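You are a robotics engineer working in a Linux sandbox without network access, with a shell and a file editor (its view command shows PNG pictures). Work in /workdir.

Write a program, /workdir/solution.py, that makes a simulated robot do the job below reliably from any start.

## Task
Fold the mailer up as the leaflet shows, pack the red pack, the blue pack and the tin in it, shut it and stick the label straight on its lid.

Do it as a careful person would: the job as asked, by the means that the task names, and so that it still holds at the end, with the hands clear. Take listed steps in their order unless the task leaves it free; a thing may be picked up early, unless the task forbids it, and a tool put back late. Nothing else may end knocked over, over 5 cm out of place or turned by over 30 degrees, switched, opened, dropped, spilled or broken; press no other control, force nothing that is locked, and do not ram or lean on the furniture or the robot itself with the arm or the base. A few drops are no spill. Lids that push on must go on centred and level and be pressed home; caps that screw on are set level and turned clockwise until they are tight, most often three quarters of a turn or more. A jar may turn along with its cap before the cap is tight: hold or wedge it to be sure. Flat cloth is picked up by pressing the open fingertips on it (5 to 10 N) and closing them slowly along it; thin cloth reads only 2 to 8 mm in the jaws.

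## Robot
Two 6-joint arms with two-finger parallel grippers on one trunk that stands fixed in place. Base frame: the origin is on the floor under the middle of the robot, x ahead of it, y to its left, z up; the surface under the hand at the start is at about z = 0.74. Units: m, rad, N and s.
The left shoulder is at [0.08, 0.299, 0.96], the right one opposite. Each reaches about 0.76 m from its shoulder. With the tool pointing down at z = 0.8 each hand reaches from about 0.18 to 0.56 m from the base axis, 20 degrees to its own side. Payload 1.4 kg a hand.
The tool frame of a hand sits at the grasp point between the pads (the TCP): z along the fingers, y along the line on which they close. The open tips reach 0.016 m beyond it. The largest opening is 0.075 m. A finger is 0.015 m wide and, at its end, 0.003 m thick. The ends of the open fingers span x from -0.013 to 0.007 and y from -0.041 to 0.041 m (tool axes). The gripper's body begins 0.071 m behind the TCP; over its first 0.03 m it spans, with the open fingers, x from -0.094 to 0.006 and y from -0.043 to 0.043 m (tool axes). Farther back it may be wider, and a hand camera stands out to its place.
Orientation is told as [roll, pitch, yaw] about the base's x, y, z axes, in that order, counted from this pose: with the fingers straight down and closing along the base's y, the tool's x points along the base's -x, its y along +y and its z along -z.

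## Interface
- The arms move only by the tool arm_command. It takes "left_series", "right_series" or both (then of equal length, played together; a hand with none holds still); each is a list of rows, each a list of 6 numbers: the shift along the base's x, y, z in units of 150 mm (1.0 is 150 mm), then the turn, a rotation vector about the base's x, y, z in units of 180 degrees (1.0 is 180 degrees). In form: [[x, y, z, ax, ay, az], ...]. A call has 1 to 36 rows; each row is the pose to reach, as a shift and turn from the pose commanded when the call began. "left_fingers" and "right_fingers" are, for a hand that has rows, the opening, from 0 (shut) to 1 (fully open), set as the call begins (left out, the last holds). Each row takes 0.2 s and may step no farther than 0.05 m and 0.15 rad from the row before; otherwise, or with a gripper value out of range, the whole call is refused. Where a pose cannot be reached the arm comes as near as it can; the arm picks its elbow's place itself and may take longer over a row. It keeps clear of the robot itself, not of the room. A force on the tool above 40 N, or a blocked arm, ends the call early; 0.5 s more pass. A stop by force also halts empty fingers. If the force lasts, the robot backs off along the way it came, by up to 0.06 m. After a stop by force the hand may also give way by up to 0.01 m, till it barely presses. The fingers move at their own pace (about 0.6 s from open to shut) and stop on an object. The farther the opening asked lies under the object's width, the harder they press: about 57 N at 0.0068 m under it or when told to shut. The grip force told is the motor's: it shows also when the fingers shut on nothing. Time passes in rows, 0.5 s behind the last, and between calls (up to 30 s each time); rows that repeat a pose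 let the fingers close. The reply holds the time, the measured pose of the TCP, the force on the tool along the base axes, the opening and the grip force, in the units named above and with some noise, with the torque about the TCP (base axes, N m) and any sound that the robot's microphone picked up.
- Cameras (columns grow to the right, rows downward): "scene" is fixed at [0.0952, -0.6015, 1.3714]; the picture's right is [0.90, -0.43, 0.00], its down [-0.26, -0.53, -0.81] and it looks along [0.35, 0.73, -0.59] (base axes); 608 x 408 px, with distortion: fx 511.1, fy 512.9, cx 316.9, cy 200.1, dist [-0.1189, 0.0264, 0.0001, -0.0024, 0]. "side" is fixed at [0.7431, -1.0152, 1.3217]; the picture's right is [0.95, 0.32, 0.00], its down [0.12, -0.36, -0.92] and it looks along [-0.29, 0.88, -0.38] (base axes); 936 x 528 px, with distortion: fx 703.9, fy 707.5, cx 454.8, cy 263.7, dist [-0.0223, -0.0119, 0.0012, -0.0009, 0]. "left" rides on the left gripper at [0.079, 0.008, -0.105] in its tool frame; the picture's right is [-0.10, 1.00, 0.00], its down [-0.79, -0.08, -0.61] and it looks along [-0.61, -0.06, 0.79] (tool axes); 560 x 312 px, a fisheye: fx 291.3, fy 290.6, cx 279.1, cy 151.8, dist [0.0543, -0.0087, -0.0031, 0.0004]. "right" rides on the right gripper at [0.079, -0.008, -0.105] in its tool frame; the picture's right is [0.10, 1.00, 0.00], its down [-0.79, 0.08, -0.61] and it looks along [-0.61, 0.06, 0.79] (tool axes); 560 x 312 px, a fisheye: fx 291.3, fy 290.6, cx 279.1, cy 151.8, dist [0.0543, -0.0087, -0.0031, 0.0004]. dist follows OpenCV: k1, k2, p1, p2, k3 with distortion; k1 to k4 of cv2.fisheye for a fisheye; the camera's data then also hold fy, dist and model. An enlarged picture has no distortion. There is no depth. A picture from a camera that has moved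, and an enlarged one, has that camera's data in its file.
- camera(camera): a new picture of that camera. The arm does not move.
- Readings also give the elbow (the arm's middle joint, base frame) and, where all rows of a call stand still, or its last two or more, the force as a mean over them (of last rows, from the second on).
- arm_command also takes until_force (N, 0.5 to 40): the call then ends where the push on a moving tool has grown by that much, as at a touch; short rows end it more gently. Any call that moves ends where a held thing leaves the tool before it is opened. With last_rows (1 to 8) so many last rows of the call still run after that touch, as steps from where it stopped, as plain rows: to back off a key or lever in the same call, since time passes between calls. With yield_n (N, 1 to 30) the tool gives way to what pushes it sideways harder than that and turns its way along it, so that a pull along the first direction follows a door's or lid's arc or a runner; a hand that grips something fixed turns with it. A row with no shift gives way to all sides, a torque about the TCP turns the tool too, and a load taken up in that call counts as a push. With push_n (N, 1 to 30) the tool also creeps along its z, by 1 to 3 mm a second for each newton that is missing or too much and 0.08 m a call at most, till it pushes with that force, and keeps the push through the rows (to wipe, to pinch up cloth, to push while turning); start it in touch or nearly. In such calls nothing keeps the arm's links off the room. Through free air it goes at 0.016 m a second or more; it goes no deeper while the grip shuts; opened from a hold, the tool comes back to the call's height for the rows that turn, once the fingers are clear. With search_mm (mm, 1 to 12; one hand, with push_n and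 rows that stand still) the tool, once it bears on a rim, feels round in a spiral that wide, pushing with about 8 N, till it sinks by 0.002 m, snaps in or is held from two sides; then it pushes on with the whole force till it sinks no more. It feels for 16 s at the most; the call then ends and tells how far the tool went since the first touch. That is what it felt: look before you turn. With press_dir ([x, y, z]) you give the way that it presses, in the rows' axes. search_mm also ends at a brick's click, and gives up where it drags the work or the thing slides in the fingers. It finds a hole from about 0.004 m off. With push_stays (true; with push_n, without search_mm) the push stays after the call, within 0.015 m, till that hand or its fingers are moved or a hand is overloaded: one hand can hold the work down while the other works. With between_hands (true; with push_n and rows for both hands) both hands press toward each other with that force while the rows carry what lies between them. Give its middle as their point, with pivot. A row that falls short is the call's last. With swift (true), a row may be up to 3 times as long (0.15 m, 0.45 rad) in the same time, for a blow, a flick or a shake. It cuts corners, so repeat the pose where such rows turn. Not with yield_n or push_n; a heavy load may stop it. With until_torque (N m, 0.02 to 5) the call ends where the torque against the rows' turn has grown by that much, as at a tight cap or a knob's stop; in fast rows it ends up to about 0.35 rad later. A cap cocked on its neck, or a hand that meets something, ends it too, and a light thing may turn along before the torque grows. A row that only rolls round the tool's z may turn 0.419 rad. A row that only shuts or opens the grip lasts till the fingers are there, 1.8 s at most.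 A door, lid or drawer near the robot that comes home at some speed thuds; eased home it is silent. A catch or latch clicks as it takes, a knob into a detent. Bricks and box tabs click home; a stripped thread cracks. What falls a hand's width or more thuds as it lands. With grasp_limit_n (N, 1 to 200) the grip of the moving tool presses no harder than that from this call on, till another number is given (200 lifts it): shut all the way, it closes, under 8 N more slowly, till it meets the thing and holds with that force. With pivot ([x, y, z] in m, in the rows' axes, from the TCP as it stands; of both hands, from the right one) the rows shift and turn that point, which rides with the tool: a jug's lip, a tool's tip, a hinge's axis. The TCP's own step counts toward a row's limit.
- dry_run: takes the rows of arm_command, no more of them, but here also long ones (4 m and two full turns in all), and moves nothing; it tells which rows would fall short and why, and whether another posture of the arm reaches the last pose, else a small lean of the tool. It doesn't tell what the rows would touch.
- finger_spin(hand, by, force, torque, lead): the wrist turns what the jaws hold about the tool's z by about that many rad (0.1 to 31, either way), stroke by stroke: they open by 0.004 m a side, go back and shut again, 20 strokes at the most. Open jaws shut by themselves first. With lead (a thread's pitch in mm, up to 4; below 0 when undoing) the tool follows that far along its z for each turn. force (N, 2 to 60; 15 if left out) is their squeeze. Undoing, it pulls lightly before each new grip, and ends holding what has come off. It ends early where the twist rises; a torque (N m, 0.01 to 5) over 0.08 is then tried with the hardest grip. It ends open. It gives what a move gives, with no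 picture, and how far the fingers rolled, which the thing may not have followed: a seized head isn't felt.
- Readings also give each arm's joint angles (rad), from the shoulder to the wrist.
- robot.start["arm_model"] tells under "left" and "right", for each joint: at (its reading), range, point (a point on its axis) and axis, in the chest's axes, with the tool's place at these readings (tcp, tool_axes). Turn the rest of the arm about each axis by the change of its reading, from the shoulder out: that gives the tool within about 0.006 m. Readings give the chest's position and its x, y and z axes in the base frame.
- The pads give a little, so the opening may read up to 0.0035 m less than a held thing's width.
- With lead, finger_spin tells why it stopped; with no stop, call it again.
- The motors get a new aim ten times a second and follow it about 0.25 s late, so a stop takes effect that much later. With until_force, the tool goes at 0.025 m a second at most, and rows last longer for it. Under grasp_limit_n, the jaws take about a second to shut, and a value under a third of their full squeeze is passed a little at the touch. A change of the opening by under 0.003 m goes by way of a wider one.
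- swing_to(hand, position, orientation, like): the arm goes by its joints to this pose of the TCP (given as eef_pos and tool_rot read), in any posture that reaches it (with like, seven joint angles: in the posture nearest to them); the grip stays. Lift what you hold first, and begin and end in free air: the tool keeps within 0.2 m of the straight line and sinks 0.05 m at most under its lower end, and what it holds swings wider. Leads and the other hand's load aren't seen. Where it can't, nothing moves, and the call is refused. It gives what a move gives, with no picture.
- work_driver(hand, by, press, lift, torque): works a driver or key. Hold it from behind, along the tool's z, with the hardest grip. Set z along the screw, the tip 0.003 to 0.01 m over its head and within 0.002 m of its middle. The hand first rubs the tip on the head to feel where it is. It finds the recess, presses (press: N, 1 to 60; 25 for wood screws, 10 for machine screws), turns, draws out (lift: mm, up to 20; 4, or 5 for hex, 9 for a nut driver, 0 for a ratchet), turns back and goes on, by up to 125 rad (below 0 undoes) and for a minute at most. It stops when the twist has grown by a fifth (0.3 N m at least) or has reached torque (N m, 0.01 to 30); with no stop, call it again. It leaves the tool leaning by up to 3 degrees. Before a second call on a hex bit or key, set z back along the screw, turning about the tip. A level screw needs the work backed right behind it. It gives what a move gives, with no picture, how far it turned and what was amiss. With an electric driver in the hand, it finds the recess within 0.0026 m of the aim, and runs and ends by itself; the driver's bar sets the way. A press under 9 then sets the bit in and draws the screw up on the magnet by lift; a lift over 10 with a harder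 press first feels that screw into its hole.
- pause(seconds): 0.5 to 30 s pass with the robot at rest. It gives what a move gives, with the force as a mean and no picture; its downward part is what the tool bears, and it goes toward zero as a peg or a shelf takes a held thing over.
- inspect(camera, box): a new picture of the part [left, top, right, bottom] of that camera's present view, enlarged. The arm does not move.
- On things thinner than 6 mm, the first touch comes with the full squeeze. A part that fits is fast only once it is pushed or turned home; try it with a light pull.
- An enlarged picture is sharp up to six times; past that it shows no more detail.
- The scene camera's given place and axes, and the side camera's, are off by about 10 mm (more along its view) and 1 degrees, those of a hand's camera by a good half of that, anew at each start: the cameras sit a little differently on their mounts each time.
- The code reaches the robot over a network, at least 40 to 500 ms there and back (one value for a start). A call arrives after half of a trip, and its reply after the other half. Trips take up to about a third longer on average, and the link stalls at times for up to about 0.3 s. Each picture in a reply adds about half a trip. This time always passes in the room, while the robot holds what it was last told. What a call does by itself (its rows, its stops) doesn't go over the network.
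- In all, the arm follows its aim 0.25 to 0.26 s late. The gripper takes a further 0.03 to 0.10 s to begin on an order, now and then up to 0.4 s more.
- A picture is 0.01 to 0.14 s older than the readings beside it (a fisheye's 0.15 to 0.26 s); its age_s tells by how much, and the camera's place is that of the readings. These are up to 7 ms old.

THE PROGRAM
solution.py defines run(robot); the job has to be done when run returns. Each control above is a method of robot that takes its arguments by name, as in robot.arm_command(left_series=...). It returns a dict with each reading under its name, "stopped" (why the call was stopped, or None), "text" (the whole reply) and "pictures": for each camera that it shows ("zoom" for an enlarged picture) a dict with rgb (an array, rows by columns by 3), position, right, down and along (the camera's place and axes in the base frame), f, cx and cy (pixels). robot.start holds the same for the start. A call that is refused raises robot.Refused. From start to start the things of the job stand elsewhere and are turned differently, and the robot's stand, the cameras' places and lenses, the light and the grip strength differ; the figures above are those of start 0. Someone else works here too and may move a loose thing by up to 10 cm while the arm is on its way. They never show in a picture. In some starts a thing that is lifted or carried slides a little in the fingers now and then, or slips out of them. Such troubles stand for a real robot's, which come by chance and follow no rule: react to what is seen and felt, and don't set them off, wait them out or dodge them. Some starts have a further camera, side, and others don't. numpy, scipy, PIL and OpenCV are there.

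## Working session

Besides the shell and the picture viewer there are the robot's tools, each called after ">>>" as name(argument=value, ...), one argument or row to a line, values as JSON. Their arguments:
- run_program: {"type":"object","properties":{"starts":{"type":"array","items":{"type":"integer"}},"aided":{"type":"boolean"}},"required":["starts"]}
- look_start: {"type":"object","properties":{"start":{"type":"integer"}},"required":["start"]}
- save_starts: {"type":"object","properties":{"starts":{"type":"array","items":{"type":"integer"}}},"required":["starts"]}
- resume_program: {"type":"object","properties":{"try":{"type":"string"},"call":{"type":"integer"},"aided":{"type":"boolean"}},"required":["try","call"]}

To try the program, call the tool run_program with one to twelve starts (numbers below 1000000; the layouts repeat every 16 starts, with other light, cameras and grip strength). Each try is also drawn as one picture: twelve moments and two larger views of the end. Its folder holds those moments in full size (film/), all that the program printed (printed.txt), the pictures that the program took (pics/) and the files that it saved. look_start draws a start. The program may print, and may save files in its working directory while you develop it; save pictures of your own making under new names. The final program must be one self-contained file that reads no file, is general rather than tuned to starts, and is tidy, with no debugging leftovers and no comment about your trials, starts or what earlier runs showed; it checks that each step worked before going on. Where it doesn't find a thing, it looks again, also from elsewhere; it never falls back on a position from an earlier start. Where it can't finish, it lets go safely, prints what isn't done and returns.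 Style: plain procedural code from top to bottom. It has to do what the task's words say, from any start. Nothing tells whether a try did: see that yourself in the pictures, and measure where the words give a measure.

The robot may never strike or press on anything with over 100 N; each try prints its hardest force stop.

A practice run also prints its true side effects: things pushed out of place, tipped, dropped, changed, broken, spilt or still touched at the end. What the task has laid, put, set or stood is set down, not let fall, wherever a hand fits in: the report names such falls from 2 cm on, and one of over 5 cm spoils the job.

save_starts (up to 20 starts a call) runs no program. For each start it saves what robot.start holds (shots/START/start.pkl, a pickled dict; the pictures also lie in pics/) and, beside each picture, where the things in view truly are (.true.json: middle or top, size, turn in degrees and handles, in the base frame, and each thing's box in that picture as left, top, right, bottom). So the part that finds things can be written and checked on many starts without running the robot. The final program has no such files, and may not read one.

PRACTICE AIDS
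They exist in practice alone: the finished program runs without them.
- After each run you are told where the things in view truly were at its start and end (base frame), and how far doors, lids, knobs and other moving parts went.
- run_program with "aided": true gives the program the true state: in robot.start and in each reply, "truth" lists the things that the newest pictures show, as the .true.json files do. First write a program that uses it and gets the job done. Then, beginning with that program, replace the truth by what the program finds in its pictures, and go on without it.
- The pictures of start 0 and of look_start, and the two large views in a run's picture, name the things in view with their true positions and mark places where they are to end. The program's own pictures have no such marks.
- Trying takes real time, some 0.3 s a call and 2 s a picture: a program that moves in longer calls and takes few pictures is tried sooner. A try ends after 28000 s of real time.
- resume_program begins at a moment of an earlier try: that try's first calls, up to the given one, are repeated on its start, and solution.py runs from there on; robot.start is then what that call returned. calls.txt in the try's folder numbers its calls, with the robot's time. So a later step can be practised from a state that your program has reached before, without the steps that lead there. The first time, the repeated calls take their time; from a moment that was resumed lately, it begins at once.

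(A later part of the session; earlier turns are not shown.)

>>> run_program(
  starts=[8,3],
  aided=true,
)

```text
start 8: the program ran to its end; ended at 489 s after 274 calls; force stops 0; side effects: none; picture: runs/070_start8/film.png
truly, at the start (base frame, m): mailer middle [0.491, -0.024, 0.741], turned 50.0 degrees; red pack middle [0.407, 0.306, 0.751], turned 70.0 degrees; mailer inside top [0.488, -0.021, 0.743], turned 50.0 degrees; blue pack middle [0.498, 0.305, 0.751], turned -70.0 degrees; tin middle [0.6, 0.319, 0.75], turned -130.0 degrees; label middle [0.577, -0.297, 0.815], turned -59.0 degrees; mailer left lid wing middle [0.293, 0.004, 0.741], turned to 0.0 degrees (shut 90.0, open 0.0); mailer left back ear middle [0.352, -0.06, 0.741], turned to 0.0 degrees (shut 90.0, open 0.0); mailer tuck flap middle [0.299, 0.136, 0.741], turned to -0.0 degrees (shut 90.0, open 0.0); mailer lid middle [0.361, 0.084, 0.741], turned to -0.0 degrees (shut 90.0, open 0.0); mailer left wall top middle [0.391, -0.145, 0.741], turned to 0.0 degrees (shut 90.0, open 0.0); mailer left outer wall middle [0.412, -0.12, 0.741], turned to -0.0 degrees (shut 90.0, open 0.0); mailer left inner wall middle [0.371, -0.169, 0.741], turned to 0.0 degrees (shut 90.0, open 0.0); mailer back wall middle [0.425, 0.031, 0.741], turned to -0.0 degrees (shut 90.0, open 0.0); mailer right lid wing middle [0.427, 0.167, 0.741], turned to 0.0 degrees (shut 90.0, open 0.0); mailer right back ear middle [0.501, 0.121, 0.741], turned to 0.0 degrees (shut 90.0, open 0.0)
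truly, at the end (base frame, m): mailer middle [0.411, 0.085, 0.741], turned -81.0 degrees; red pack middle [0.377, 0.396, 0.751], turned -1.0 degrees; mailer inside top [0.415, 0.086, 0.743], turned -81.0 degrees; blue pack middle [0.518, 0.396, 0.751], turned 0.0 degrees; tin middle [0.6, 0.319, 0.75], turned -130.0 degrees; label middle [0.577, -0.297, 0.815], turned -59.0 degrees; mailer right front ear middle [0.349, -0.043, 0.752], turned to -1.6 degrees (shut 90.0, open 0.0); mailer left lid wing middle [0.474, 0.202, 0.853], turned to 0.0 degrees (shut 90.0, open 0.0); mailer right inner wall middle [0.441, -0.101, 0.742], turned to 0.0 degrees (shut 90.0, open 0.0); mailer right wall top middle [0.436, -0.07, 0.742], turned to -0.1 degrees (shut 90.0, open 0.0); mailer right outer wall middle [0.431, -0.038, 0.742], turned to 0.0 degrees (shut 90.0, open 0.0); mailer left inner wall middle [0.382, 0.272, 0.742], turned to 0.0 degrees (shut 90.0, open 0.0); mailer left front ear middle [0.316, 0.187, 0.762], turned to 22.8 degrees (shut 90.0, open 0.0); mailer left wall top middle [0.387, 0.241, 0.742], turned to -0.1 degrees (shut 90.0, open 0.0); mailer left back ear middle [0.455, 0.211, 0.768], turned to -2.3 degrees (shut 90.0, open 0.0); mailer left outer wall middle [0.392, 0.209, 0.742], turned to 0.1 degrees (shut 90.0, open 0.0)
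truly, parts that move: mailer left lid wing turns from 90 (shut) to 0 (open) degrees: 0 at the start, 0 to 0.2 on the way, 0 at the end; mailer left back ear turns from 90 (shut) to 0 (open) degrees: 0 at the start, -21.8 to 44 on the way, -2.3 at the end; mailer tuck flap turns from 90 (shut) to 0 (open) degrees: -0 at the start, -0 to 0.1 on the way, 0.1 at the end; mailer lid turns from 90 (shut) to 0 (open) degrees: -0 at the start, -0 to 13.7 on the way, 0.4 at the end; mailer left wall top turns from 90 (shut) to 0 (open) degrees: 0 at the start, -1.3 to 1 on the way, -0.1 at the end; mailer left outer wall turns from 90 (shut) to 0 (open) degrees: -0 at the start, -2 to 0.5 on the way, 0.1 at the end; mailer left inner wall turns from 90 (shut) to 0 (open) degrees: 0 at the start, 0 to 1.1 on the way, 0 at the end; mailer back wall turns from 90 (shut) to 0 (open) degrees: -0 at the start, -0.4 to 145.3 on the way, 77.8 at the end
                                                                                                                                                                                                                                                                                                                                                                                                                                                                                                                                                                                                                                                                                                                                                                                                                                                                                                                                                                                                                                                                                                                                                                                                                                                                                                                                                                                                                                                                                                       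                                                                                                                                                                                                                                                                                                                                                                                                                                                                                                                                                                                                                                                                                                                                                                                                                                                                                                                                                                                                                                                                                           .

start 3: the program ran to its end; ended at 153 s after 79 calls; force stops 0; side effects: none; picture: runs/070_start3/film.png
truly, at the start (base frame, m): mailer middle [0.284, 0.048, 0.741], turned -107.0 degrees; red pack middle [0.525, 0.297, 0.751], turned -146.0 degrees; mailer inside top [0.288, 0.047, 0.743], turned -107.0 degrees; blue pack middle [0.389, 0.408, 0.751], turned -52.0 degrees; tin middle [0.27, 0.391, 0.75], turned 87.0 degrees; label middle [0.232, -0.31, 0.815], turned -75.0 degrees; mailer right outer wall middle [0.249, -0.072, 0.741], turned to -0.0 degrees (shut 90.0, open 0.0); mailer left inner wall middle [0.339, 0.229, 0.741], turned to 0.0 degrees (shut 90.0, open 0.0); mailer back wall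 middle [0.367, 0.023, 0.741], turned to -0.0 degrees (shut 90.0, open 0.0); mailer right back ear middle [0.331, -0.089, 0.741], turned to 0.0 degrees (shut 90.0, open 0.0); mailer front wall middle [0.203, 0.072, 0.741], turned to 0.0 degrees (shut 90.0, open 0.0); mailer right wall top middle [0.239, -0.103, 0.741], turned to 0.0 degrees (shut 90.0, open 0.0); mailer right front ear middle [0.17, -0.04, 0.741], turned to -0.0 degrees (shut 90.0, open 0.0); mailer left wall top middle [0.329, 0.199, 0.741], turned to 0.0 degrees (shut 90.0, open 0.0); mailer left front ear middle [0.237, 0.184, 0.741], turned to -0.0 degrees (shut 90.0, open 0.0); mailer right inner wall middle [0.23, -0.133, 0.741], turned to 0.0 degrees (shut 90.0, open 0.0)
truly, at the end (base frame, m): mailer middle [0.284, 0.048, 0.741], turned -107.0 degrees; red pack middle [0.578, 0.408, 0.751], turned -179.0 degrees; mailer inside top [0.288, 0.047, 0.743], turned -107.0 degrees; blue pack middle [0.389, 0.408, 0.751], turned -52.0 degrees; tin middle [0.27, 0.391, 0.75], turned 87.0 degrees; label middle [0.232, -0.31, 0.815], turned -75.0 degrees; mailer left inner wall middle [0.339, 0.229, 0.741], turned to 0.0 degrees (shut 90.0, open 0.0); mailer right inner wall middle [0.23, -0.133, 0.741], turned to 0.0 degrees (shut 90.0, open 0.0); mailer left wall top middle [0.329, 0.199, 0.741], turned to 0.0 degrees (shut 90.0, open 0.0); mailer right wall top middle [0.239, -0.103, 0.741], turned to 0.0 degrees (shut 90.0, open 0.0); mailer left outer wall middle [0.32, 0.168, 0.741], turned to -0.0 degrees (shut 90.0, open 0.0); mailer right outer wall middle [0.249, -0.072, 0.741], turned to -0.0 degrees (shut 90.0, open 0.0); mailer right back ear middle [0.331, -0.089, 0.741], turned to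 0.0 degrees (shut 90.0, open 0.0); mailer left front ear middle [0.237, 0.184, 0.741], turned to -0.0 degrees (shut 90.0, open 0.0); mailer left back ear middle [0.399, 0.136, 0.741], turned to 0.0 degrees (shut 90.0, open 0.0); mailer right front ear middle [0.17, -0.04, 0.741], turned to -0.0 degrees (shut 90.0, open 0.0)
truly, parts that move: mailer right outer wall turns from 90 (shut) to 0 (open) degrees: -0 at the start, -0 to -0 on the way, -0 at the end; mailer left inner wall turns from 90 (shut) to 0 (open) degrees: 0 at the start, 0 to 0 on the way, 0 at the end; mailer back wall turns from 90 (shut) to 0 (open) degrees: -0 at the start, -0 to -0 on the way, -0 at the end; mailer right back ear turns from 90 (shut) to 0 (open) degrees: 0 at the start, 0 to 0 on the way, 0 at the end; mailer front wall turns from 90 (shut) to 0 (open) degrees: 0 at the start, 0 to 0 on the way, 0 at the end; mailer right wall top turns from 90 (shut) to 0 (open) degrees: 0 at the start, 0 to 0 on the way, 0 at the end; mailer right front ear turns from 90 (shut) to 0 (open) degrees: -0 at the start, -0 to -0 on the way, -0 at the end; mailer left wall top turns from 90 (shut) to 0 (open) degrees: 0 at the start, 0 to 0 on the way, 0 at the end
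                                                                                                                                                                                                                                                                                                                                                                                                                                                                                                                                                                                                                                                                                                                                                                                                                                                                                                                                                                                                                                                                                                                                                                                                                                                                                                                                                                                                                                                                                                                                                                                                                                                                                                                                                                                                                                                                                                                                                                                                                                                                                                                                                                                                                                                                                                                                                                                                                                                                                                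                                                                                                  .
```

```bash
cd /workdir; cat log; ls -d runs/07*
```

```text
#!/bin/bash
d=$(ls -d /workdir/runs/${2}* | tail -1); grep -v '^ *\.$' $d/printed.txt | tail -${1:-100} | sed "s/  */ /g; s/'//g; s/\[ /[/g; s/\. / /g; s/\.\]/]/g; s/front ear /fe/g; s/back ear /be/g; s/ tilt 0//; s/ z741//; s/: /:/g; s/,//g" | sed "s/feL:.. beL:.. outer L:90 top L:8. inner L:9.//; s/feR:.. beR:.. outer R:90 top R:8. inner R:9.//; s/{stopped.*left the tool.*/LEFT/" | sed "s,outer .:90 ,,g; s,top .:8. ,,g; s,inner .:9. ,,g; s,[fb]e[LR]:90 ,,g; s, z742,,"| cut -c1-230; date +%H:%M
runs/070_start3
runs/070_start8
```

```bash
cd /workdir; ls; ./log 80 070_start8; ./log 40 070_start3
```

```text
all16
bak
dev
last
last_pics
log
off
pics
runs
shots
solution.py
src
start0
sub.py
tmp
117 261 138 171 242 265 155 187 244 235 220 179 277 211 199 245 arms rms 0.78
MARK survey call 53 t=84.1 real=141
gauge [13.01 4.5 0.97]
 seen tin [10.4 0 -1 ]
 seen red pack [88.1 58.3 2.6]
 seen blue pack [5.9 -6.7 15.9]
 seen label [-0.3 0.9 6 ]
edge 0.27500000000000013 foot 0.7750000000000006
MARK survey call 53 t=84.1 real=141
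 round left 26 [47.81 -1.91 140.97] [38 10 6]
 seen blue pack [5.9 0.9 -0.1]
 aside blue pack [0.51 0.4 ]
 set down 41.5 l at [245.6 -340.7 4.3] aim [243 -342 7] F [0 0 2] box d(-13 -4 -1.0) {}
 dragged l at [168.3 -67.2 -1.8] aim [151 -107 3] F [3 10 10]r at [-95.5 -3.8 3.6] aim [-99 0 3] F [0 -3 1] box d(-15 -33 30.7) {}
OBS 74 round err [-1.2 0.5 -0.2] 0.97 
 dragged l at [248.8 18.2 1.3] aim [257 0 2] F [-2 7 5]r at [-95.4 -6.2 3.4] aim [-99 0 3] F [1 -3 4] box d(3 -48 18.6) {}
OBS 85 round err [-0.4 -1.2 -0.7] 0.97 
 dragged l at [132.6 112.1 1.6] aim [151 107 2] F [-5 2 4]r at [-85.1 -125.4 0.4] aim [-84 -122 3] F [1 -1 3] box d(33 -55 25.6) {}
OBS 96 round err [10.9 20.9 -9.7] 0.86 
 SUBSTITUTED
 seen red pack [-0.6 -2.6 -1.1]
 aside red pack [0.37 0.4 ]
 set down 41.5 l at [148.8 315.6 5.2] aim [153 314 7] F [-1 1 4] box d(10 -11 -1.0) {}
 dragged l at [68 123.2 1.9] aim [83 122 2] F [-3 -1 4]r at [11.7 -204.4 3.7] aim [-0 -207 3] F [4 0 4] box d(25 -27 12.2) {}
OBS 117 round err [1.3 0.6 -0.4] 0.97 
 dragged l at [-10.8 210.3 0.8] aim [-0 207 3] F [-3 -0 2]r at [13.6 -205.2 3.8] aim [-0 -207 3] F [5 -0 4] box d(20 -18 8.2) {}
OBS 128 round err [0.6 -0 -0.5] 0.97 
 plan back plan left 18 [39 9 15] [38 10 6] [38 10 6] [40 10 -6]
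 hold r at [-22.5 -72.4 3.3] aim [-20 -75 4] F [0 -4 17] box d(13 -7 -0.5) {}
 engaged -0.2 l at [76.6 142.4 0 ] aim [78 147 -1] F [-0 8 2] box d(13 -7 -0.8) {}
 pried box d(15 -7 -2.3) {beL:15}
 pinch back first 2.2
 turned l at [44.5 107.8 43.8] aim [53 111 46] F [2 -2 -0] box d(14 -16 3.0) z749 tilt 6 {back:51}
 pinch back second 2.1
 over r at [26.3 -112.9 32.4] aim [32 -122 22] F [-1 0 8] box d(-9 -2 1.0) z752 tilt 9 {back:139}
 pressed l at [-27.6 45 44 ] aim [-25 45 42] F [-0 2 11]r at [27.7 -117.5 23.7] aim [32 -122 22] F [1 0 6] box d(-7 -5 -0.9) z745 tilt 3 {back:145 lid:14 beL:-22 beR:-16 outer R:1}
OBS 170 back carry err [2 0.9 -0.1] 0.97 backEL=-1/nan back=82/81 backER=-2/-2
MARK raise_wall_back call 170 t=305.8 real=640
 plan front plan left 19 [40 10 -6] [40 10 12] [40 10 12] [40 10 12]
 hold r at [-20.9 -72.1 3.4] aim [-20 -75 4] F [0 -3 18] box d(13 -3 -0.9) {}
 engaged -0.3 l at [-78.4 142.7 -0.1] aim [-78 146 -1] F [-1 9 6] box d(14 -3 -0.2) {}
 pried box d(12 -2 0.4) {feL:13 top L:1 inner L:1 feR:1 beR:-2 back:81}
 pinch front first 2.1
 turned l at [-45.2 106.6 51.4] aim [-54 111 46] F [1 -1 6] box d(12 -18 -5.0) z751 tilt 9 {front:48}
 pinch front second 2.1
 [call 194] {left hand out of reach approached as far as the arm can:"row 1 (row 1:the arm cant take that pose from this posture; short by 0.0 m and 0.052 rad)"}
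Trouble:left hand out of reach approached as far as the arm can
 at front second call 194 l at [-39.5 101.4 60 ] aim [-40 101 60] F [2 -1 4] r at [-68.8 -120.4 42.3] aim [-72 -123 41] F [-1 -1 1]
 box d(12 -14 -3.3) z753 tilt 10 {front:50 feL:40 beL:-2 outer L:-1 top L:-1 inner L:1 feR:2 back:69}
OBS 205 front second err [1 -0.2 -0.1] 0.98 backEL=-2/-2 back=79/78 backER=-3/-2 frontEL=22/23 front=28/26 frontER=-2/nan
 round left 7 [40.53 9.27 11.89] [42 10 6]
 dragged l at [-50 208.4 0.2] aim [-0 207 3] F [-7 -2 21]r at [-0.2 -208.9 3.5] aim [-0 -207 3] F [3 -2 6] box d(-2 -11 5.1) {feL:23 beL:-2 feR:1 beR:-2 back:78 front:26}
OBS 216 round err [1.1 0.6 -0.1] 0.98 backEL=-1/-2 back=78/78 backER=-2/-2 frontEL=22/23 front=28/26 frontER=-3/nan
 dragged l at [-47.7 210.9 -0.5] aim [-0 207 3] F [-6 -2 22]r at [1.3 -209 3.4] aim [-0 -207 3] F [3 -2 6] box d(-2 -11 5.1) {feL:23 beL:-2 feR:1 beR:-2 back:78 front:26}
OBS 227 round err [1.1 0.4 -0.1] 0.98 backEL=-1/-2 back=78/78 backER=-2/-2 frontEL=22/23 front=29/26 frontER=-3/nan
 dragged l at [-48.3 210.1 0 ] aim [-0 207 3] F [-7 -3 21]r at [1.3 -209.1 3.4] aim [-0 -207 3] F [3 -1 5] box d(-2 -11 5.1) {feL:23 beL:-2 feR:1 beR:-2 back:78 front:26}
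OBS 238 round err [1.1 0.7 -0.1] 0.98 backEL=-1/-2 back=78/78 backER=-3/-2 frontEL=22/23 front=29/26 frontER=-3/nan
 dragged l at [-46.1 209.6 -0.1] aim [-0 207 3] F [-7 -2 19]r at [0.4 -209.7 3.4] aim [-0 -207 3] F [2 -3 5] box d(-2 -11 5.1) {feL:23 beL:-2 feR:1 beR:-2 back:78 front:26}
OBS 249 round err [1.1 0.8 -0.1] 0.98 backEL=-1/-2 back=78/78 backER=-3/-2 frontEL=22/23 front=29/26 frontER=-3/nan
 dragged l at [-47.2 208.8 0.2] aim [-0 207 3] F [-7 -3 21]r at [-0.4 -208.3 3 ] aim [-0 -207 3] F [1 -2 5] box d(-2 -11 5.1) {feL:23 beL:-2 feR:1 beR:-2 back:78 front:26}
OBS 260 round err [1.2 0.8 -0.1] 0.98 backEL=-0/-2 back=77/78 backER=-3/-2 frontEL=22/23 front=29/26 frontER=-3/nan
 plan front plan right 16 [41 9 12] [36 -5 -12] [36 -5 -12] [36 -5 -12]
 hold l at [-30.8 82.6 -1 ] aim [-20 75 3] F [1 11 24] box d(12 -8 -0.9) {}
 pinch front first 0.0
 turned r at [-51.5 -111 42.7] aim [-53 -111 46] F [-1 1 0] box d(22 143 21.0) {front:24}
Trouble:the left hand cannot reach [0.33 0.11 0.81]
 at front second call 273 l at [-86.8 311.2 178.1] aim [-71 306 198] F [1 0 -1] r at [-51.5 -111 42.7] aim [-53 -111 46] F [-1 1 0]
 box d(22 143 21.0) {feL:23 beL:-2 feR:-2 back:78 front:24}
 tight:round r/feeder=4 front first r/feeder=-7 front second l/room=1
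05:08
167 233 174 290 146 198 153 222 274 48 202 140 186 137 175 162 arms rms 0.81
MARK survey call 53 t=88.5 real=148
gauge [2.76 -2.93 -0.26]
 seen tin [4.6 6.6 0.3]
 seen red pack [7.9 0.8 -0 ]
 seen blue pack [13.5 -8.9 -0.9]
 seen label [0.7 3.3 -0.7]
edge 0.17500000000000002 foot 0.6450000000000005
MARK survey call 53 t=88.5 real=148
 round left 35 [28.58 4.44 -17.26] [33 7.5 6 ]
 seen red pack [-0.3 3.2 -0.4]
 aside red pack [0.58 0.4 ]
 set down 41.4 l at [177.1 428.9 5.4] aim [180 428 7] F [-0 -1 0] box d(-3 3 0.3) {}
 [call 65] {right hand out of reach approached as far as the arm can:"row 7 (row 7:the arm would meet the robots body; short by 0.008 m and 0.0 rad)"}
Trouble:right hand out of reach approached as far as the arm can
 at round call 65 l at [0.9 208 11.6] aim [0 207 13] F [2 1 -1] r at [3 -204.7 16 ] aim [3 -205 16] F [-1 -0 1]
 box d(-3 3 0.6) {}
OBS 76 round err [0.1 0.1 -0.2] 0.97 
 round left 38 [28.59 4.44 -17.12] [33 7.5 6 ]
 [call 78] {right hand out of reach approached as far as the arm can:"row 8 (row 8:the arm would meet the robots body; short by 0.009 m and 0.0 rad)"}
Trouble:right hand out of reach approached as far as the arm can
 at round call 78 l at [-1 207 11.4] aim [0 207 13] F [1 -1 1] r at [1.5 -205 13.7] aim [1 -205 14] F [2 0 0]
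 box d(-3 3 0.5) {}
 tight:survey r/room=1
05:08
```

```bash
cd /workdir; wc src/*; cat src/a_core.py src/b_card.py
```

```text
  387  2081 16653 src/a_core.py
  142  1031  7627 src/b_card.py
  144   781  6946 src/c_calib.py
   67   532  4135 src/d_shapes.py
  223  1628 11806 src/d_sight.py
  194  1246  8874 src/e_tools.py
   74   394  3281 src/e_wares.py
  103   732  5768 src/e_xplan.py
  199  1141  9088 src/f_fold.py
  164   871  6881 src/g_sides.py
   56   225  2013 src/h_pack.py
  126   656  5323 src/i_shut.py
   96   511  4042 src/j_label.py
   56   235  2316 src/k_main.py
 2031 12064 94753 total
"""Fold a roll-end mailer, pack it, shut it and label it."""
from itertools import product

import cv2
import numpy as np
from scipy.optimize import least_squares
from scipy.spatial.transform import Rotation

HANDS = ('left', 'right')
SIZES = {'tin': (0.05, 0.05, 0.021), 'red pack': (0.082, 0.043, 0.023), 'blue pack': (0.082, 0.043, 0.023)}
WARES = tuple(SIZES)
TABLE = 0.74
FEEDER = 0.815                               # the height of the label on its feeder
CARD = np.float32([165, 131, 93])            # all pictures are balanced so that the card has this colour
HALF = 0.0015                                # half the card's thickness
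DOWN = np.diag([-1.0, 1.0, -1.0])            # the tool's axes with the fingers straight down
UP = np.array([0.0, 0.0, 1.0])
JOINTS = [0, 1, 3, 4, 5, 6]                  # the readings that belong to real joints
TIP = np.array([0.0005, 0.0, 0.016])         # the middle of the fingers' ends, in the tool frame
DEAD_BAND = np.radians([0.28, 0.7, 0.55, 0.45, 0.4, 0.35])
STIFFNESS = np.array([52, 75, 70, 21, 11, 10])   # of the joints, in N m per rad
S = {}                                       # all that is known of the robot and the scene


class Trouble(Exception):
    """A step that did not work."""


# ---------------------------------------------------------------- geometry

def turn(axis, degrees):
    return Rotation.from_rotvec(np.radians(degrees) * np.asarray(axis, float)).as_matrix()


def rx(degrees):
    return turn([1, 0, 0], degrees)


def ry(degrees):
    return turn([0, 1, 0], degrees)


def rz(degrees):
    return turn([0, 0, 1], degrees)


def pose(R, p):
    T = np.eye(4)
    T[:3, :3], T[:3, 3] = R, p
    return T


def shift(p):
    return pose(np.eye(3), p)


def inv(T):
    return pose(T[:3, :3].T, -T[:3, :3].T @ T[:3, 3])


def app(T, points):
    return np.asarray(points, float) @ T[:3, :3].T + T[:3, 3]


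def unit(v):
    return np.asarray(v, float) / (np.linalg.norm(v, axis=-1, keepdims=True) + 1e-12)


def nudge(x, about):
    """A small shift x[:3] and turn x[3:] about a point."""
    R = Rotation.from_rotvec(x[3:]).as_matrix()
    return pose(R, about - R @ about + x[:3])


def between(A, B):
    """The shift and the rotation vector that lead from pose(s) A to pose(s) B."""
    R = B[..., :3, :3] @ np.swapaxes(A[..., :3, :3], -1, -2)
    turns = Rotation.from_matrix(R.reshape(-1, 3, 3)).as_rotvec().reshape(R.shape[:-1])
    return np.concatenate([B[..., :3, 3] - A[..., :3, 3], turns], -1)


def blend(A, B, t):
    return nudge(t * between(A, B), A[:3, 3]) @ A


def heading(T):
    return np.degrees(np.arctan2(T[1, 0], T[0, 0]))


def wrap(degrees, period=360):
    return (degrees + period / 2) % period - period / 2


# ---------------------------------------------------------------- arms

def make_arm(start, hand):
    """The arm's model; its errors are zero until it is calibrated."""
    m, chest = start['arm_model'][hand], np.array(start['chest position'])
    axis = unit(np.array(m['axis'])[JOINTS])
    arm = dict(at=np.array(m['at'])[JOINTS], range=np.array(m['range'])[JOINTS], axis=axis,
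               point=np.array(m['point'])[JOINTS] + chest, skew=np.array([np.cross(np.eye(3), a) for a in axis]),
               tcp=pose(Rotation.from_matrix(np.array(m['tool_axes']).T).as_matrix(), m['tcp'] + chest),
               base=np.eye(4), offset=np.zeros(6), sag=np.zeros(6), tip=shift(TIP), lead=np.zeros(6),
               push=np.zeros(3), opening=0.075, load=np.zeros((0, 4)))
    arm['sent'] = read_pose(start, hand)
    arm['mount'] = arm['told mount'] = inv(arm['sent'] @ arm['tip']) @ camera_pose(start['pictures'][hand])
    arm['aim'] = arm['at'].copy()
    return arm


def read_pose(reply, hand):
    return pose(Rotation.from_euler('xyz', reply[hand + '_tool_rot']).as_matrix() @ DOWN, reply[hand + '_eef_pos'])


def chain(arm, q):
    """For joint angles (..., 6): the TCP pose, and each joint's axis and a point on it."""
    q = np.asarray(q)
    T = np.broadcast_to(np.eye(4), q.shape[:-1] + (4, 4))
    axes, points = [], []
    for i in range(6):
        a, K, p = (q[..., i] - arm['at'][i])[..., None, None], arm['skew'][i], arm['point'][i]
        axes.append(T[..., :3, :3] @ arm['axis'][i])
        points.append(T[..., :3, :3] @ p + T[..., :3, 3])
        step = np.zeros(T.shape)
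        step[..., :3, :3] = np.eye(3) + np.sin(a) * K + (1 - np.cos(a)) * (K @ K)
        step[..., :3, 3], step[..., 3, 3] = p - step[..., :3, :3] @ p, 1
        T = T @ step
    return T @ arm['tcp'], np.stack(axes, -2), np.stack(points, -2)


def gravity_load(arm, q):
    """Roughly the torque that the arm's own weight puts on each joint."""
    T, axes, p = chain(arm, q)
    wrist, grip = (T @ [-0.044, 0, -0.165, 1])[..., :3], (T @ [-0.04, 0, -0.095, 1])[..., :3]
    middles = np.stack([p[..., 0, :], (p[..., 1, :] + p[..., 2, :]) / 2, (p[..., 2, :] + p[..., 3, :]) / 2,
                        p[..., 4, :], wrist, grip], -2)
    beyond = np.triu(np.ones((6, 6))) * [0, 1.4, 1.0, 0.45, 0.4, 0.7]
    lever = beyond @ middles - beyond.sum(1)[:, None] * p
    return (np.cross(lever, [0, 0, -9.81]) * axes).sum(-1)


def tip_pose(arm, q):
    """Where the fingertips truly are at these joint readings."""
    return arm['base'] @ chain(arm, q + arm['offset'] + arm['sag'] * gravity_load(arm, q))[0] @ arm['tip']


def solve_chain(arm, goal, q, rounds=40):
    """Joint angles for TCP pose(s), and how far they fall short."""
    q = np.broadcast_to(q, goal.shape[:-2] + (6,)).copy()
    weight = np.array([1, 1, 1, 0.2, 0.2, 0.2])
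    low, high = arm['range'][:, 0] - 0.3, arm['range'][:, 1] + 0.3
    low[2] = 0.35
    for _ in range(rounds):
        T, axes, points = chain(arm, q)
        miss = between(T, goal) * weight
        if np.abs(miss).max() < 2e-5:
            break
        Jt = np.concatenate([np.cross(axes, T[..., None, :3, 3] - points), axes], -1) * weight
        step = np.linalg.solve(Jt @ np.swapaxes(Jt, -1, -2) + 1e-4 * np.eye(6), Jt @ miss[..., None])[..., 0]
        q = np.clip(q + step * np.minimum(1, 0.4 / (np.abs(step).max(-1, keepdims=True) + 1e-9)), low, high)
    return q, np.linalg.norm(miss, axis=-1)


def solve(hand, goal, q=None):
    """Joint readings that put the fingertips at the pose(s), and the room left to the joints' ends (rad)."""
    arm = S[hand]
    q, miss = solve_chain(arm, inv(arm['base']) @ np.asarray(goal) @ inv(arm['tip']),
                          np.array([0.5, 0.5, 1.7, 0.6, 1.57, 0.0]) if q is None else q)
    q = q - arm['offset'] - arm['sag'] * gravity_load(arm, q)
    room = np.minimum(np.minimum(q - arm['range'][:, 0], arm['range'][:, 1] - q).min(-1), q[..., 2] - 0.45)
    return q, np.where(miss < 1e-3, room, -0.5 - 10 * miss)


def joints(hand):
    """The present joint readings, sharpened by the finer reading of the tool's pose."""
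    reply = S['reply']
    return solve_chain(S[hand], read_pose(reply, hand), np.array(reply[hand + '_joint angles'])[JOINTS], 3)[0]


def where(hand):
    arm, q = S[hand], joints(hand)
    felt = np.array(S['reply'][hand + '_ft_force']) * arm['push'].any()
    return tip_pose(arm, q + 0.4 * arm['sag'] * joint_load(arm, q, felt))


def aimed(hand):
    return tip_pose(S[hand], S[hand]['aim'])


def send(commands, **options):
    play({h: list(chain(S[h], np.array(q))[0]) for h, q in commands.items()}, **options)


def play(poses, **options):
    """Play rows of TCP poses. A stop by force or a row out of reach is Trouble; what slips is left to the caller."""
    series = {h: [S[h]['sent'], *poses[h]] for h in poses}
    rows = {h: [] for h in series}
    for i in range(len(next(iter(poses.values())))):
        steps = np.array([between(T[i], T[i + 1]) for T in series.values()])
        parts = 1 + int(max(np.linalg.norm(steps[:, :3], axis=1).max() / 0.049,
                            np.linalg.norm(steps[:, 3:], axis=1).max() / 0.148))
        for h, T in series.items():
            rows[h] += [blend(T[i], T[i + 1], (k + 1) / parts) for k in range(parts)]
    for first in range(0, len(next(iter(rows.values()))), 36):
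        call = dict(options)
        for h in rows:
            part = np.array(rows[h][first:first + 36])
            call[h + '_series'] = (between(S[h]['sent'], part) / ([0.15] * 3 + [np.pi] * 3)).tolist()
            call[h + '_fingers'] = float(np.clip(S[h]['opening'] / 0.075, 0, 1))
            S[h]['sent'] = part[-1]
        reply = S['reply'] = S['robot'].arm_command(**call)
        S['sounds'].append(reply.get('heard') or '')
        short = ' '.join(key for key in reply if 'out of reach' in key)
        if not reply['stopped'] and not short:
            continue
        meant = {h: S[h]['sent'] for h in HANDS}
        for h in HANDS:
            if reply['stopped'] or h in short:
                S[h]['sent'] = read_pose(reply, h)
        if 'left the tool' in str(reply['stopped']):
            gaps = [np.linalg.norm(between(S[h]['sent'], np.array(rows[h][first:first + 36]))[:, :3], axis=1) for h in rows]
            first, count = first + np.max(gaps, 0).argmin(), len(next(iter(rows.values())))
            return play({h: rows.get(h, [meant[h]] * count)[first:] for h in HANDS}, **options)
        for h in HANDS:
            if S[h]['sent'] is not meant[h]:
                S[h].update(aim=joints(h), lead=np.zeros(6), push=np.zeros(3))
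        raise Trouble(reply['stopped'] or short)


def joint_load(arm, q, force):
    """The joint torques of a force at the fingertips."""
    T, axes, points = chain(arm, q)
    return np.cross(axes, app(T, TIP) - points) @ force


def follow(tracks, pushes=None, wait=0, **options):
    """Run along joint tracks. Each command leads by the joint's dead band and by what it gives under the push."""
    commands = {}
    for h, track in tracks.items():
        arm, commands[h] = S[h], []
        for i in list(range(len(track))) + [-1] * wait:
            arm['lead'] = np.clip(arm['lead'] + 4 * (track[i] - arm['aim']), -DEAD_BAND, DEAD_BAND)
            arm['aim'], arm['push'] = track[i], pushes[h][i] if pushes else arm['push']
            q = arm['aim'] + arm['lead'] + joint_load(arm, arm['aim'], arm['push']) / STIFFNESS
            commands[h].append(np.clip(q, arm['range'][:, 0] + 0.003, arm['range'][:, 1] - 0.003))
    send(commands, **options)


def with_force(step):
    return step if isinstance(step, tuple) else (step, np.zeros(3))


def move(paths, speed=0.1, spin=0.6, **options):
    """Take the fingertips of one or both hands straight through lists of poses, or of (pose, force to push with)."""
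    last = {h: (aimed(h), S[h]['push']) for h in paths}
    rows, pushes = {h: [] for h in paths}, {h: [] for h in paths}
    for i in range(max(map(len, paths.values()))):
        goal = {h: with_force(path[min(i, len(path) - 1)]) for h, path in paths.items()}
        steps = np.array([np.r_[between(last[h][0], goal[h][0]), goal[h][1] - last[h][1]] for h in paths])
        count = 1 + int(5 * (np.linalg.norm(steps.reshape(-1, 3, 3), axis=2) / [speed, spin, 20]).max())
        for h in paths:
            rows[h] += [blend(last[h][0], goal[h][0], (k + 1) / count) for k in range(count)]
            pushes[h] += list(np.linspace(last[h][1], goal[h][1], count + 1)[1:])
        last = goal
    tracks = {}
    for h in paths:
        tracks[h], room = solve(h, rows[h], S[h]['aim'])
        if room.min() < -0.1:
            raise Trouble(f'the {h} hand cannot reach {rows[h][room.argmin()][:3, 3].round(3)}')
    follow(tracks, pushes, **options)


def settle(hands, within=0.0012, rounds=3):
    """In free air, correct the commands until the fingertips are where they are aimed."""
    for _ in range(rounds):
        commands = {}
        for h in hands:
            arm = S[h]
            if np.linalg.norm(between(where(h), aimed(h))[:3]) > within:
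                miss = arm['aim'] - joints(h)
                pull = np.clip((arm['lead'] + miss) * np.sign(miss), 0.7 * DEAD_BAND, 3 * DEAD_BAND) * np.sign(miss)
                arm['lead'] = np.where(np.abs(miss) > 0.0015, pull, arm['lead'])
                commands[h] = [np.clip(arm['aim'] + arm['lead'], arm['range'][:, 0] + 0.003, arm['range'][:, 1] - 0.003)]
        if not commands:
            break
        send(commands)


def fingers(openings, **options):
    for h, opening in openings.items():
        S[h]['opening'] = opening
    follow({h: [S[h]['aim']] for h in openings}, wait=2, **options)


# ---------------------------------------------------------------- cameras

def keep_still():
    S['reply'] = S['robot'].pause(seconds=0.5)


def camera_pose(picture):
    R = Rotation.from_matrix(np.array([picture['right'], picture['down'], picture['along']], float).T)
    return pose(R.as_matrix(), picture['position'])


def look(camera):
    """A new picture, with the camera's calibrated pose under 'pose'."""
    picture = S['robot'].camera(camera=camera)['pictures'][camera]
    picture['camera'] = camera
    picture['joints'] = {h: joints(h) for h in HANDS}
    picture['widths'] = {h: S['reply'][h + '_width'] for h in HANDS}
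    if camera in HANDS:
        picture['pose'] = where(camera) @ S[camera]['mount']
    else:
        picture['pose'] = S['fixed'].setdefault(camera, camera_pose(picture))
    return picture


def project(picture, points, C=None):
    X = app(inv(picture['pose'] if C is None else C), points)
    if picture.get('model') == 'fisheye':
        r = np.hypot(X[..., 0], X[..., 1]) + 1e-12
        t = np.arctan2(r, X[..., 2])
        scale = t * np.polyval(list(picture['dist'])[::-1] + [1], np.minimum(t * t, 2.5)) / r
        x, y = X[..., 0] * scale, X[..., 1] * scale
    else:
        k1, k2, p1, p2, k3 = picture.get('dist', np.zeros(5))
        x, y = X[..., 0] / np.maximum(X[..., 2], 1e-3), X[..., 1] / np.maximum(X[..., 2], 1e-3)
        r2 = np.minimum(x * x + y * y, 1.0)
        scale = 1 + r2 * (k1 + r2 * (k2 + r2 * k3))
        x, y = x * scale + 2 * p1 * x * y + p2 * (r2 + 2 * x * x), y * scale + p1 * (r2 + 2 * y * y) + 2 * p2 * x * y
    return np.stack([picture['f'] * x + picture['cx'], picture.get('fy', picture['f']) * y + picture['cy']], -1)


def in_view(picture, pixels, margin=3):
    return ((pixels > margin) & (pixels < np.array(picture['rgb'].shape[1::-1]) - 1 - margin)).all(-1)


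def sample(image, pixels):
    pixels = pixels.astype(np.float32)
    return cv2.remap(image, pixels[..., 0], pixels[..., 1], cv2.INTER_LINEAR, borderMode=cv2.BORDER_REPLICATE)


def smooth(picture):
    if 'smooth' not in picture:
        picture['smooth'] = cv2.GaussianBlur(picture['rgb'].astype(np.float32), (0, 0), 0.7)
    return picture['smooth']


def level_grid(low, high, cell, z):
    """Points of a level plane, with x along the rows and y along the columns."""
    x, y = np.meshgrid(np.arange(low[0], high[0], cell), np.arange(low[1], high[1], cell), indexing='ij')
    return np.stack([x, y, np.full(x.shape, z)], -1)


def unhidden(picture):
    """Where the robot does not stand in its own picture."""
    if 'unhidden' not in picture:
        mask = np.ones(picture['rgb'].shape[:2], np.uint8)
        for hand in HANDS:
            middles, radii = arm_balls(hand, picture['joints'][hand], picture['widths'][hand])
            local = app(inv(picture['pose']), middles)
            distances = np.linalg.norm(local, axis=1)
            ahead = (distances > radii + 0.03) & (local[:, 2] > 0.25 * distances)
            for pixel, size in zip(project(picture, middles[ahead]), ((1.1 * radii + 0.004) / distances)[ahead]):
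                cv2.circle(mask, np.int32(pixel).tolist(), int(size * picture['f']) + 3, 0, -1)
        if picture['camera'] in HANDS:
            mask[int(project(picture, [0.005, 0, -0.056], S[picture['camera']]['mount'])[1]):] = 0
        picture['unhidden'] = np.float32(cv2.morphologyEx(mask, cv2.MORPH_OPEN, np.ones((11, 11))))
    return picture['unhidden']


def plan_view(picture, grid):
    """The picture's balanced colours at a grid of points, and which of them it sees."""
    pixels = project(picture, grid)
    return (sample(smooth(picture), pixels) * S['gains'].get(picture['camera'], 1),
            in_view(picture, pixels) & (sample(unhidden(picture), pixels) > 0.5))


def mosaic(pictures, grid, measure):
    """A measure of colour at a grid of points, as a mean over the pictures in which near views count most."""
    total, weights = 0, 1e-9
    for picture in pictures:
        rgb, seen = plan_view(picture, grid)
        weight = seen / ((grid - picture['pose'][:3, 3]) ** 2).sum(-1) ** 2
        total, weights = total + weight * measure(rgb), weights + weight
    return np.float32(total / weights)
# ---------------------------------------------------------------- the mailer's shape
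# Its frame: origin in the middle of the floor, u toward the lid, v to the left, w up.

def make_panels():
    """name: (parent, point on the crease, the crease's axis, outline), in mm on the flat blank."""
    def mirrored(half):
        return half + [(u, -v) for u, v in half[::-1]]
    ear = [(59.5, 92.5), (111.5, 92.5), (110, 119), (96.3, 143.8), (63.5, 143.8), (59.5, 139.8)]
    inner = [(53.3, 160.5), (50.7, 215.2), (40, 215.2), (37.5, 218), (21.5, 218), (19, 215.2)]
    panels = {
        'floor': (None, (0, 0), (1, 0), mirrored([(56.5, 95.8), (-56.5, 95.8)])),
        'front': ('floor', (-56.5, 0), (0, 1),
                  mirrored([(-56.5, 92.5), (-113.8, 92.5), (-113.8, 10.3), (-106.5, 7.3), (-103.7, 2)])),
        'back': ('floor', (56.5, 0), (0, -1), mirrored([(114.3, 92.5), (56.5, 92.5)])),
        'lid': ('back', (114.3, 0), (0, -1), mirrored([(223.8, 84.3), (114.3, 84.3)])),
        'tuck': ('lid', (223.8, 0), (0, -1), mirrored([(275, 58), (272, 69), (264, 77), (253, 79.5), (223.8, 79.5)]))}
    for side, s in (('L', 1), ('R', -1)):
        for name, parent, v, shape in (
                ('front ear', 'front', 92.5, [(-u, v) for u, v in ear[::-1]]),
                ('back ear', 'back', 92.5, ear),
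                ('outer', 'floor', 95.8, [(56, 95.8), (57.8, 99), (57.8, 153.8), (-57.8, 153.8), (-57.8, 99), (-56, 95.8)]),
                ('top', 'outer ' + side, 153.8, [(53.4, 153.8), (53.4, 160.5), (-53.4, 160.5), (-53.4, 153.8)]),
                ('inner', 'top ' + side, 160.5, inner + [(-u, v) for u, v in inner[::-1]]),
                ('wing', 'lid', 84.3, [(216.5, 84.3), (199, 132.5), (162.5, 132.5), (143, 120), (131, 110.5),
                                       (123, 101.5), (119, 93), (117, 84.3)])):
            panels[name + ' ' + side] = (parent, (0, s * v), (s, 0), [(a, s * b) for a, b in shape][::s])
    return panels


PANELS = make_panels()


def make_rim(step=4):
    """Points along all panels' outlines: place, outward normal, panel, and whether it is the blank's outer edge."""
    shapes = [np.float32(panel[3]) for panel in PANELS.values()]
    rim = []
    for index, shape in enumerate(shapes):
        for a, b in zip(shape, np.roll(shape, -1, 0)):
            count, normal = int(np.linalg.norm(b - a) / step), unit([b[1] - a[1], a[0] - b[0]])
            for k in range(count):
                p = a + (k + 0.5) / count * (b - a)
                free = all(cv2.pointPolygonTest(other, (p + 3.5 * normal).tolist(), False) < 0 for other in shapes)
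                rim.append((np.append(p, 0) / 1000, np.append(normal, 0), index, free))
    return [np.array(column) for column in zip(*rim)]


RIM, RIM_NORMAL, RIM_PANEL, RIM_FREE = make_rim()


def lying(x, y, degrees):
    """The pose(s) of the mailer on the table."""
    T, cos, sin = np.tile(shift([0, 0, TABLE + HALF]), np.shape(x) + (1, 1)), np.cos(np.radians(degrees)), np.sin(np.radians(degrees))
    T[..., 0, 0], T[..., 0, 1], T[..., 0, 3], T[..., 1, 0], T[..., 1, 1], T[..., 1, 3] = cos, -sin, x, sin, cos, y
    return T


def spot_of(T):
    return np.array([T[0, 3], T[1, 3], heading(T)])


def panel_frames(box, angles):
    """For each panel, the motion that takes it from the flat blank to its place."""
    frames = {'floor': box}
    for name, (parent, point, axis, _) in list(PANELS.items())[1:]:
        fold = np.radians(angles.get(name, 0)) * np.array([0, 0, 0, *axis, 0])
        frames[name] = frames[parent] @ nudge(fold, np.array([*point, 0]) / 1000)
    return frames


# ---------------------------------------------------------------- finding the blank

def brownness(rgb):
    return np.log((rgb[..., 0] + 8) / (rgb[..., 2] + 8))


def best_match(image, grid, angles, reach, weights_of):
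    """The pose at which a pattern fits a plan view best, and its score.

    The pattern's weights are made with a function that paints outlines (in mm)."""
    cell, best = grid[1, 0, 0] - grid[0, 0, 0], (np.eye(4), -np.inf)
    half = int(reach / cell)
    for angle in angles:
        def paint(*outlines):
            stencil = np.zeros((2 * half + 1, 2 * half + 1), np.float32)
            for outline in outlines:
                corners = np.array(outline) @ rz(angle)[:2, :2].T / 1000 / cell + half
                cv2.fillPoly(stencil, [np.int32(corners[:, ::-1] * 16)], 1.0, shift=4)
            return stencil
        score = cv2.filter2D(np.float32(image), -1, weights_of(paint), borderType=cv2.BORDER_CONSTANT)
        if score.max() > best[1]:
            best = pose(rz(angle), grid[np.unravel_index(score.argmax(), score.shape)]), score.max()
    return best


def match_blank(picture):
    """The blank's rough pose, from the brown patch that it makes on the table, and the share of it that is seen."""
    grid = level_grid((0.0, -0.6), (1.0, 0.6), 0.005, TABLE + HALF)
    rgb, seen = plan_view(picture, grid)
    hue = (rgb[..., 1] - rgb[..., 2]) / np.maximum(rgb[..., 0] - rgb[..., 2], 1)
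    brown = brownness(rgb)
    plain = np.percentile(brown[seen & (rgb[..., 1] > 90)], 40)
    card = np.clip((brown - plain - 0.15) / 0.15, 0, 1) * (hue > 0.25) * (hue < 0.85)

    def weights(paint):
        stencil = paint(*(panel[3] for panel in PANELS.values()))
        return (2 * stencil - cv2.dilate(stencil, np.ones((9, 9)))) / stencil.sum()
    return best_match(np.where(seen, card, 0.4), grid, range(0, 360, 3), 0.3, weights)


def blank_edges(picture, C, box, reach):
    """Points of the flat blank's outline, the pixels where the picture shows them, and the edge's normals there."""
    points, outward = app(box, RIM[RIM_FREE]), RIM_NORMAL[RIM_FREE] @ box[:3, :3].T
    points[:, 2] -= HALF * np.sign(((C[:3, 3] - points) * outward).sum(1))
    pixels = project(picture, points, C)
    along = project(picture, points + 1e-3 * np.cross([0, 0, 1], outward), C) - pixels
    normals = unit(along[:, ::-1] * [-1, 1])
    steps = np.arange(-reach - 6, reach + 6.1, 0.5)
    profile = sample(smooth(picture), pixels[:, None] + steps[:, None] * normals[:, None])
    brown, rise = brownness(profile), np.gradient(profile[..., 2], axis=1)[:, 12:-12]
    score = rise * np.clip((brown[:, :-24] - brown[:, 20:-4] - 0.08) / 0.1, 0, 1)
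    i, k = np.arange(len(score)), np.clip(score.argmax(1), 1, score.shape[1] - 2)
    before, peak, after = rise[i, k - 1], rise[i, k], rise[i, k + 1]
    found = steps[12 + k] + np.clip(0.25 * (before - after) / (before - 2 * peak + after - 1e-6), -0.5, 0.5)
    hits = pixels + found[:, None] * normals
    good = (score[i, k] > 2.0) & in_view(picture, hits)
    return points[good], hits[good], normals[good]


def sight_blank(picture, box, reaches):
    """The camera pose from which a blank at 'box' looks as in this picture, the fit's weights, and its support."""
    start, x = picture['pose'], np.zeros(6)
    for reach in reaches:
        points, hits, normals = blank_edges(picture, nudge(x, start[:3, 3]) @ start, box, reach)

        def misses(x):
            off = project(picture, points, nudge(x, start[:3, 3]) @ start) - hits
            return np.r_[(off * normals).sum(1), x * reach / ([0.1] * 3 + [0.4] * 3)]
        fit = least_squares(misses, x, loss='cauchy', f_scale=reach / 5, x_scale=[0.001] * 3 + [0.005] * 3, max_nfev=12)
        x = fit.x
    weights = np.linalg.cholesky(np.linalg.inv(np.linalg.inv(fit.jac.T @ fit.jac + np.eye(6))
                                               + np.diag([0.0005] * 3 + [0.0015] * 3) ** 2)).T
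    return nudge(x, start[:3, 3]) @ start, weights, int((np.abs(fit.fun[:-6]) < 0.6).sum())
```

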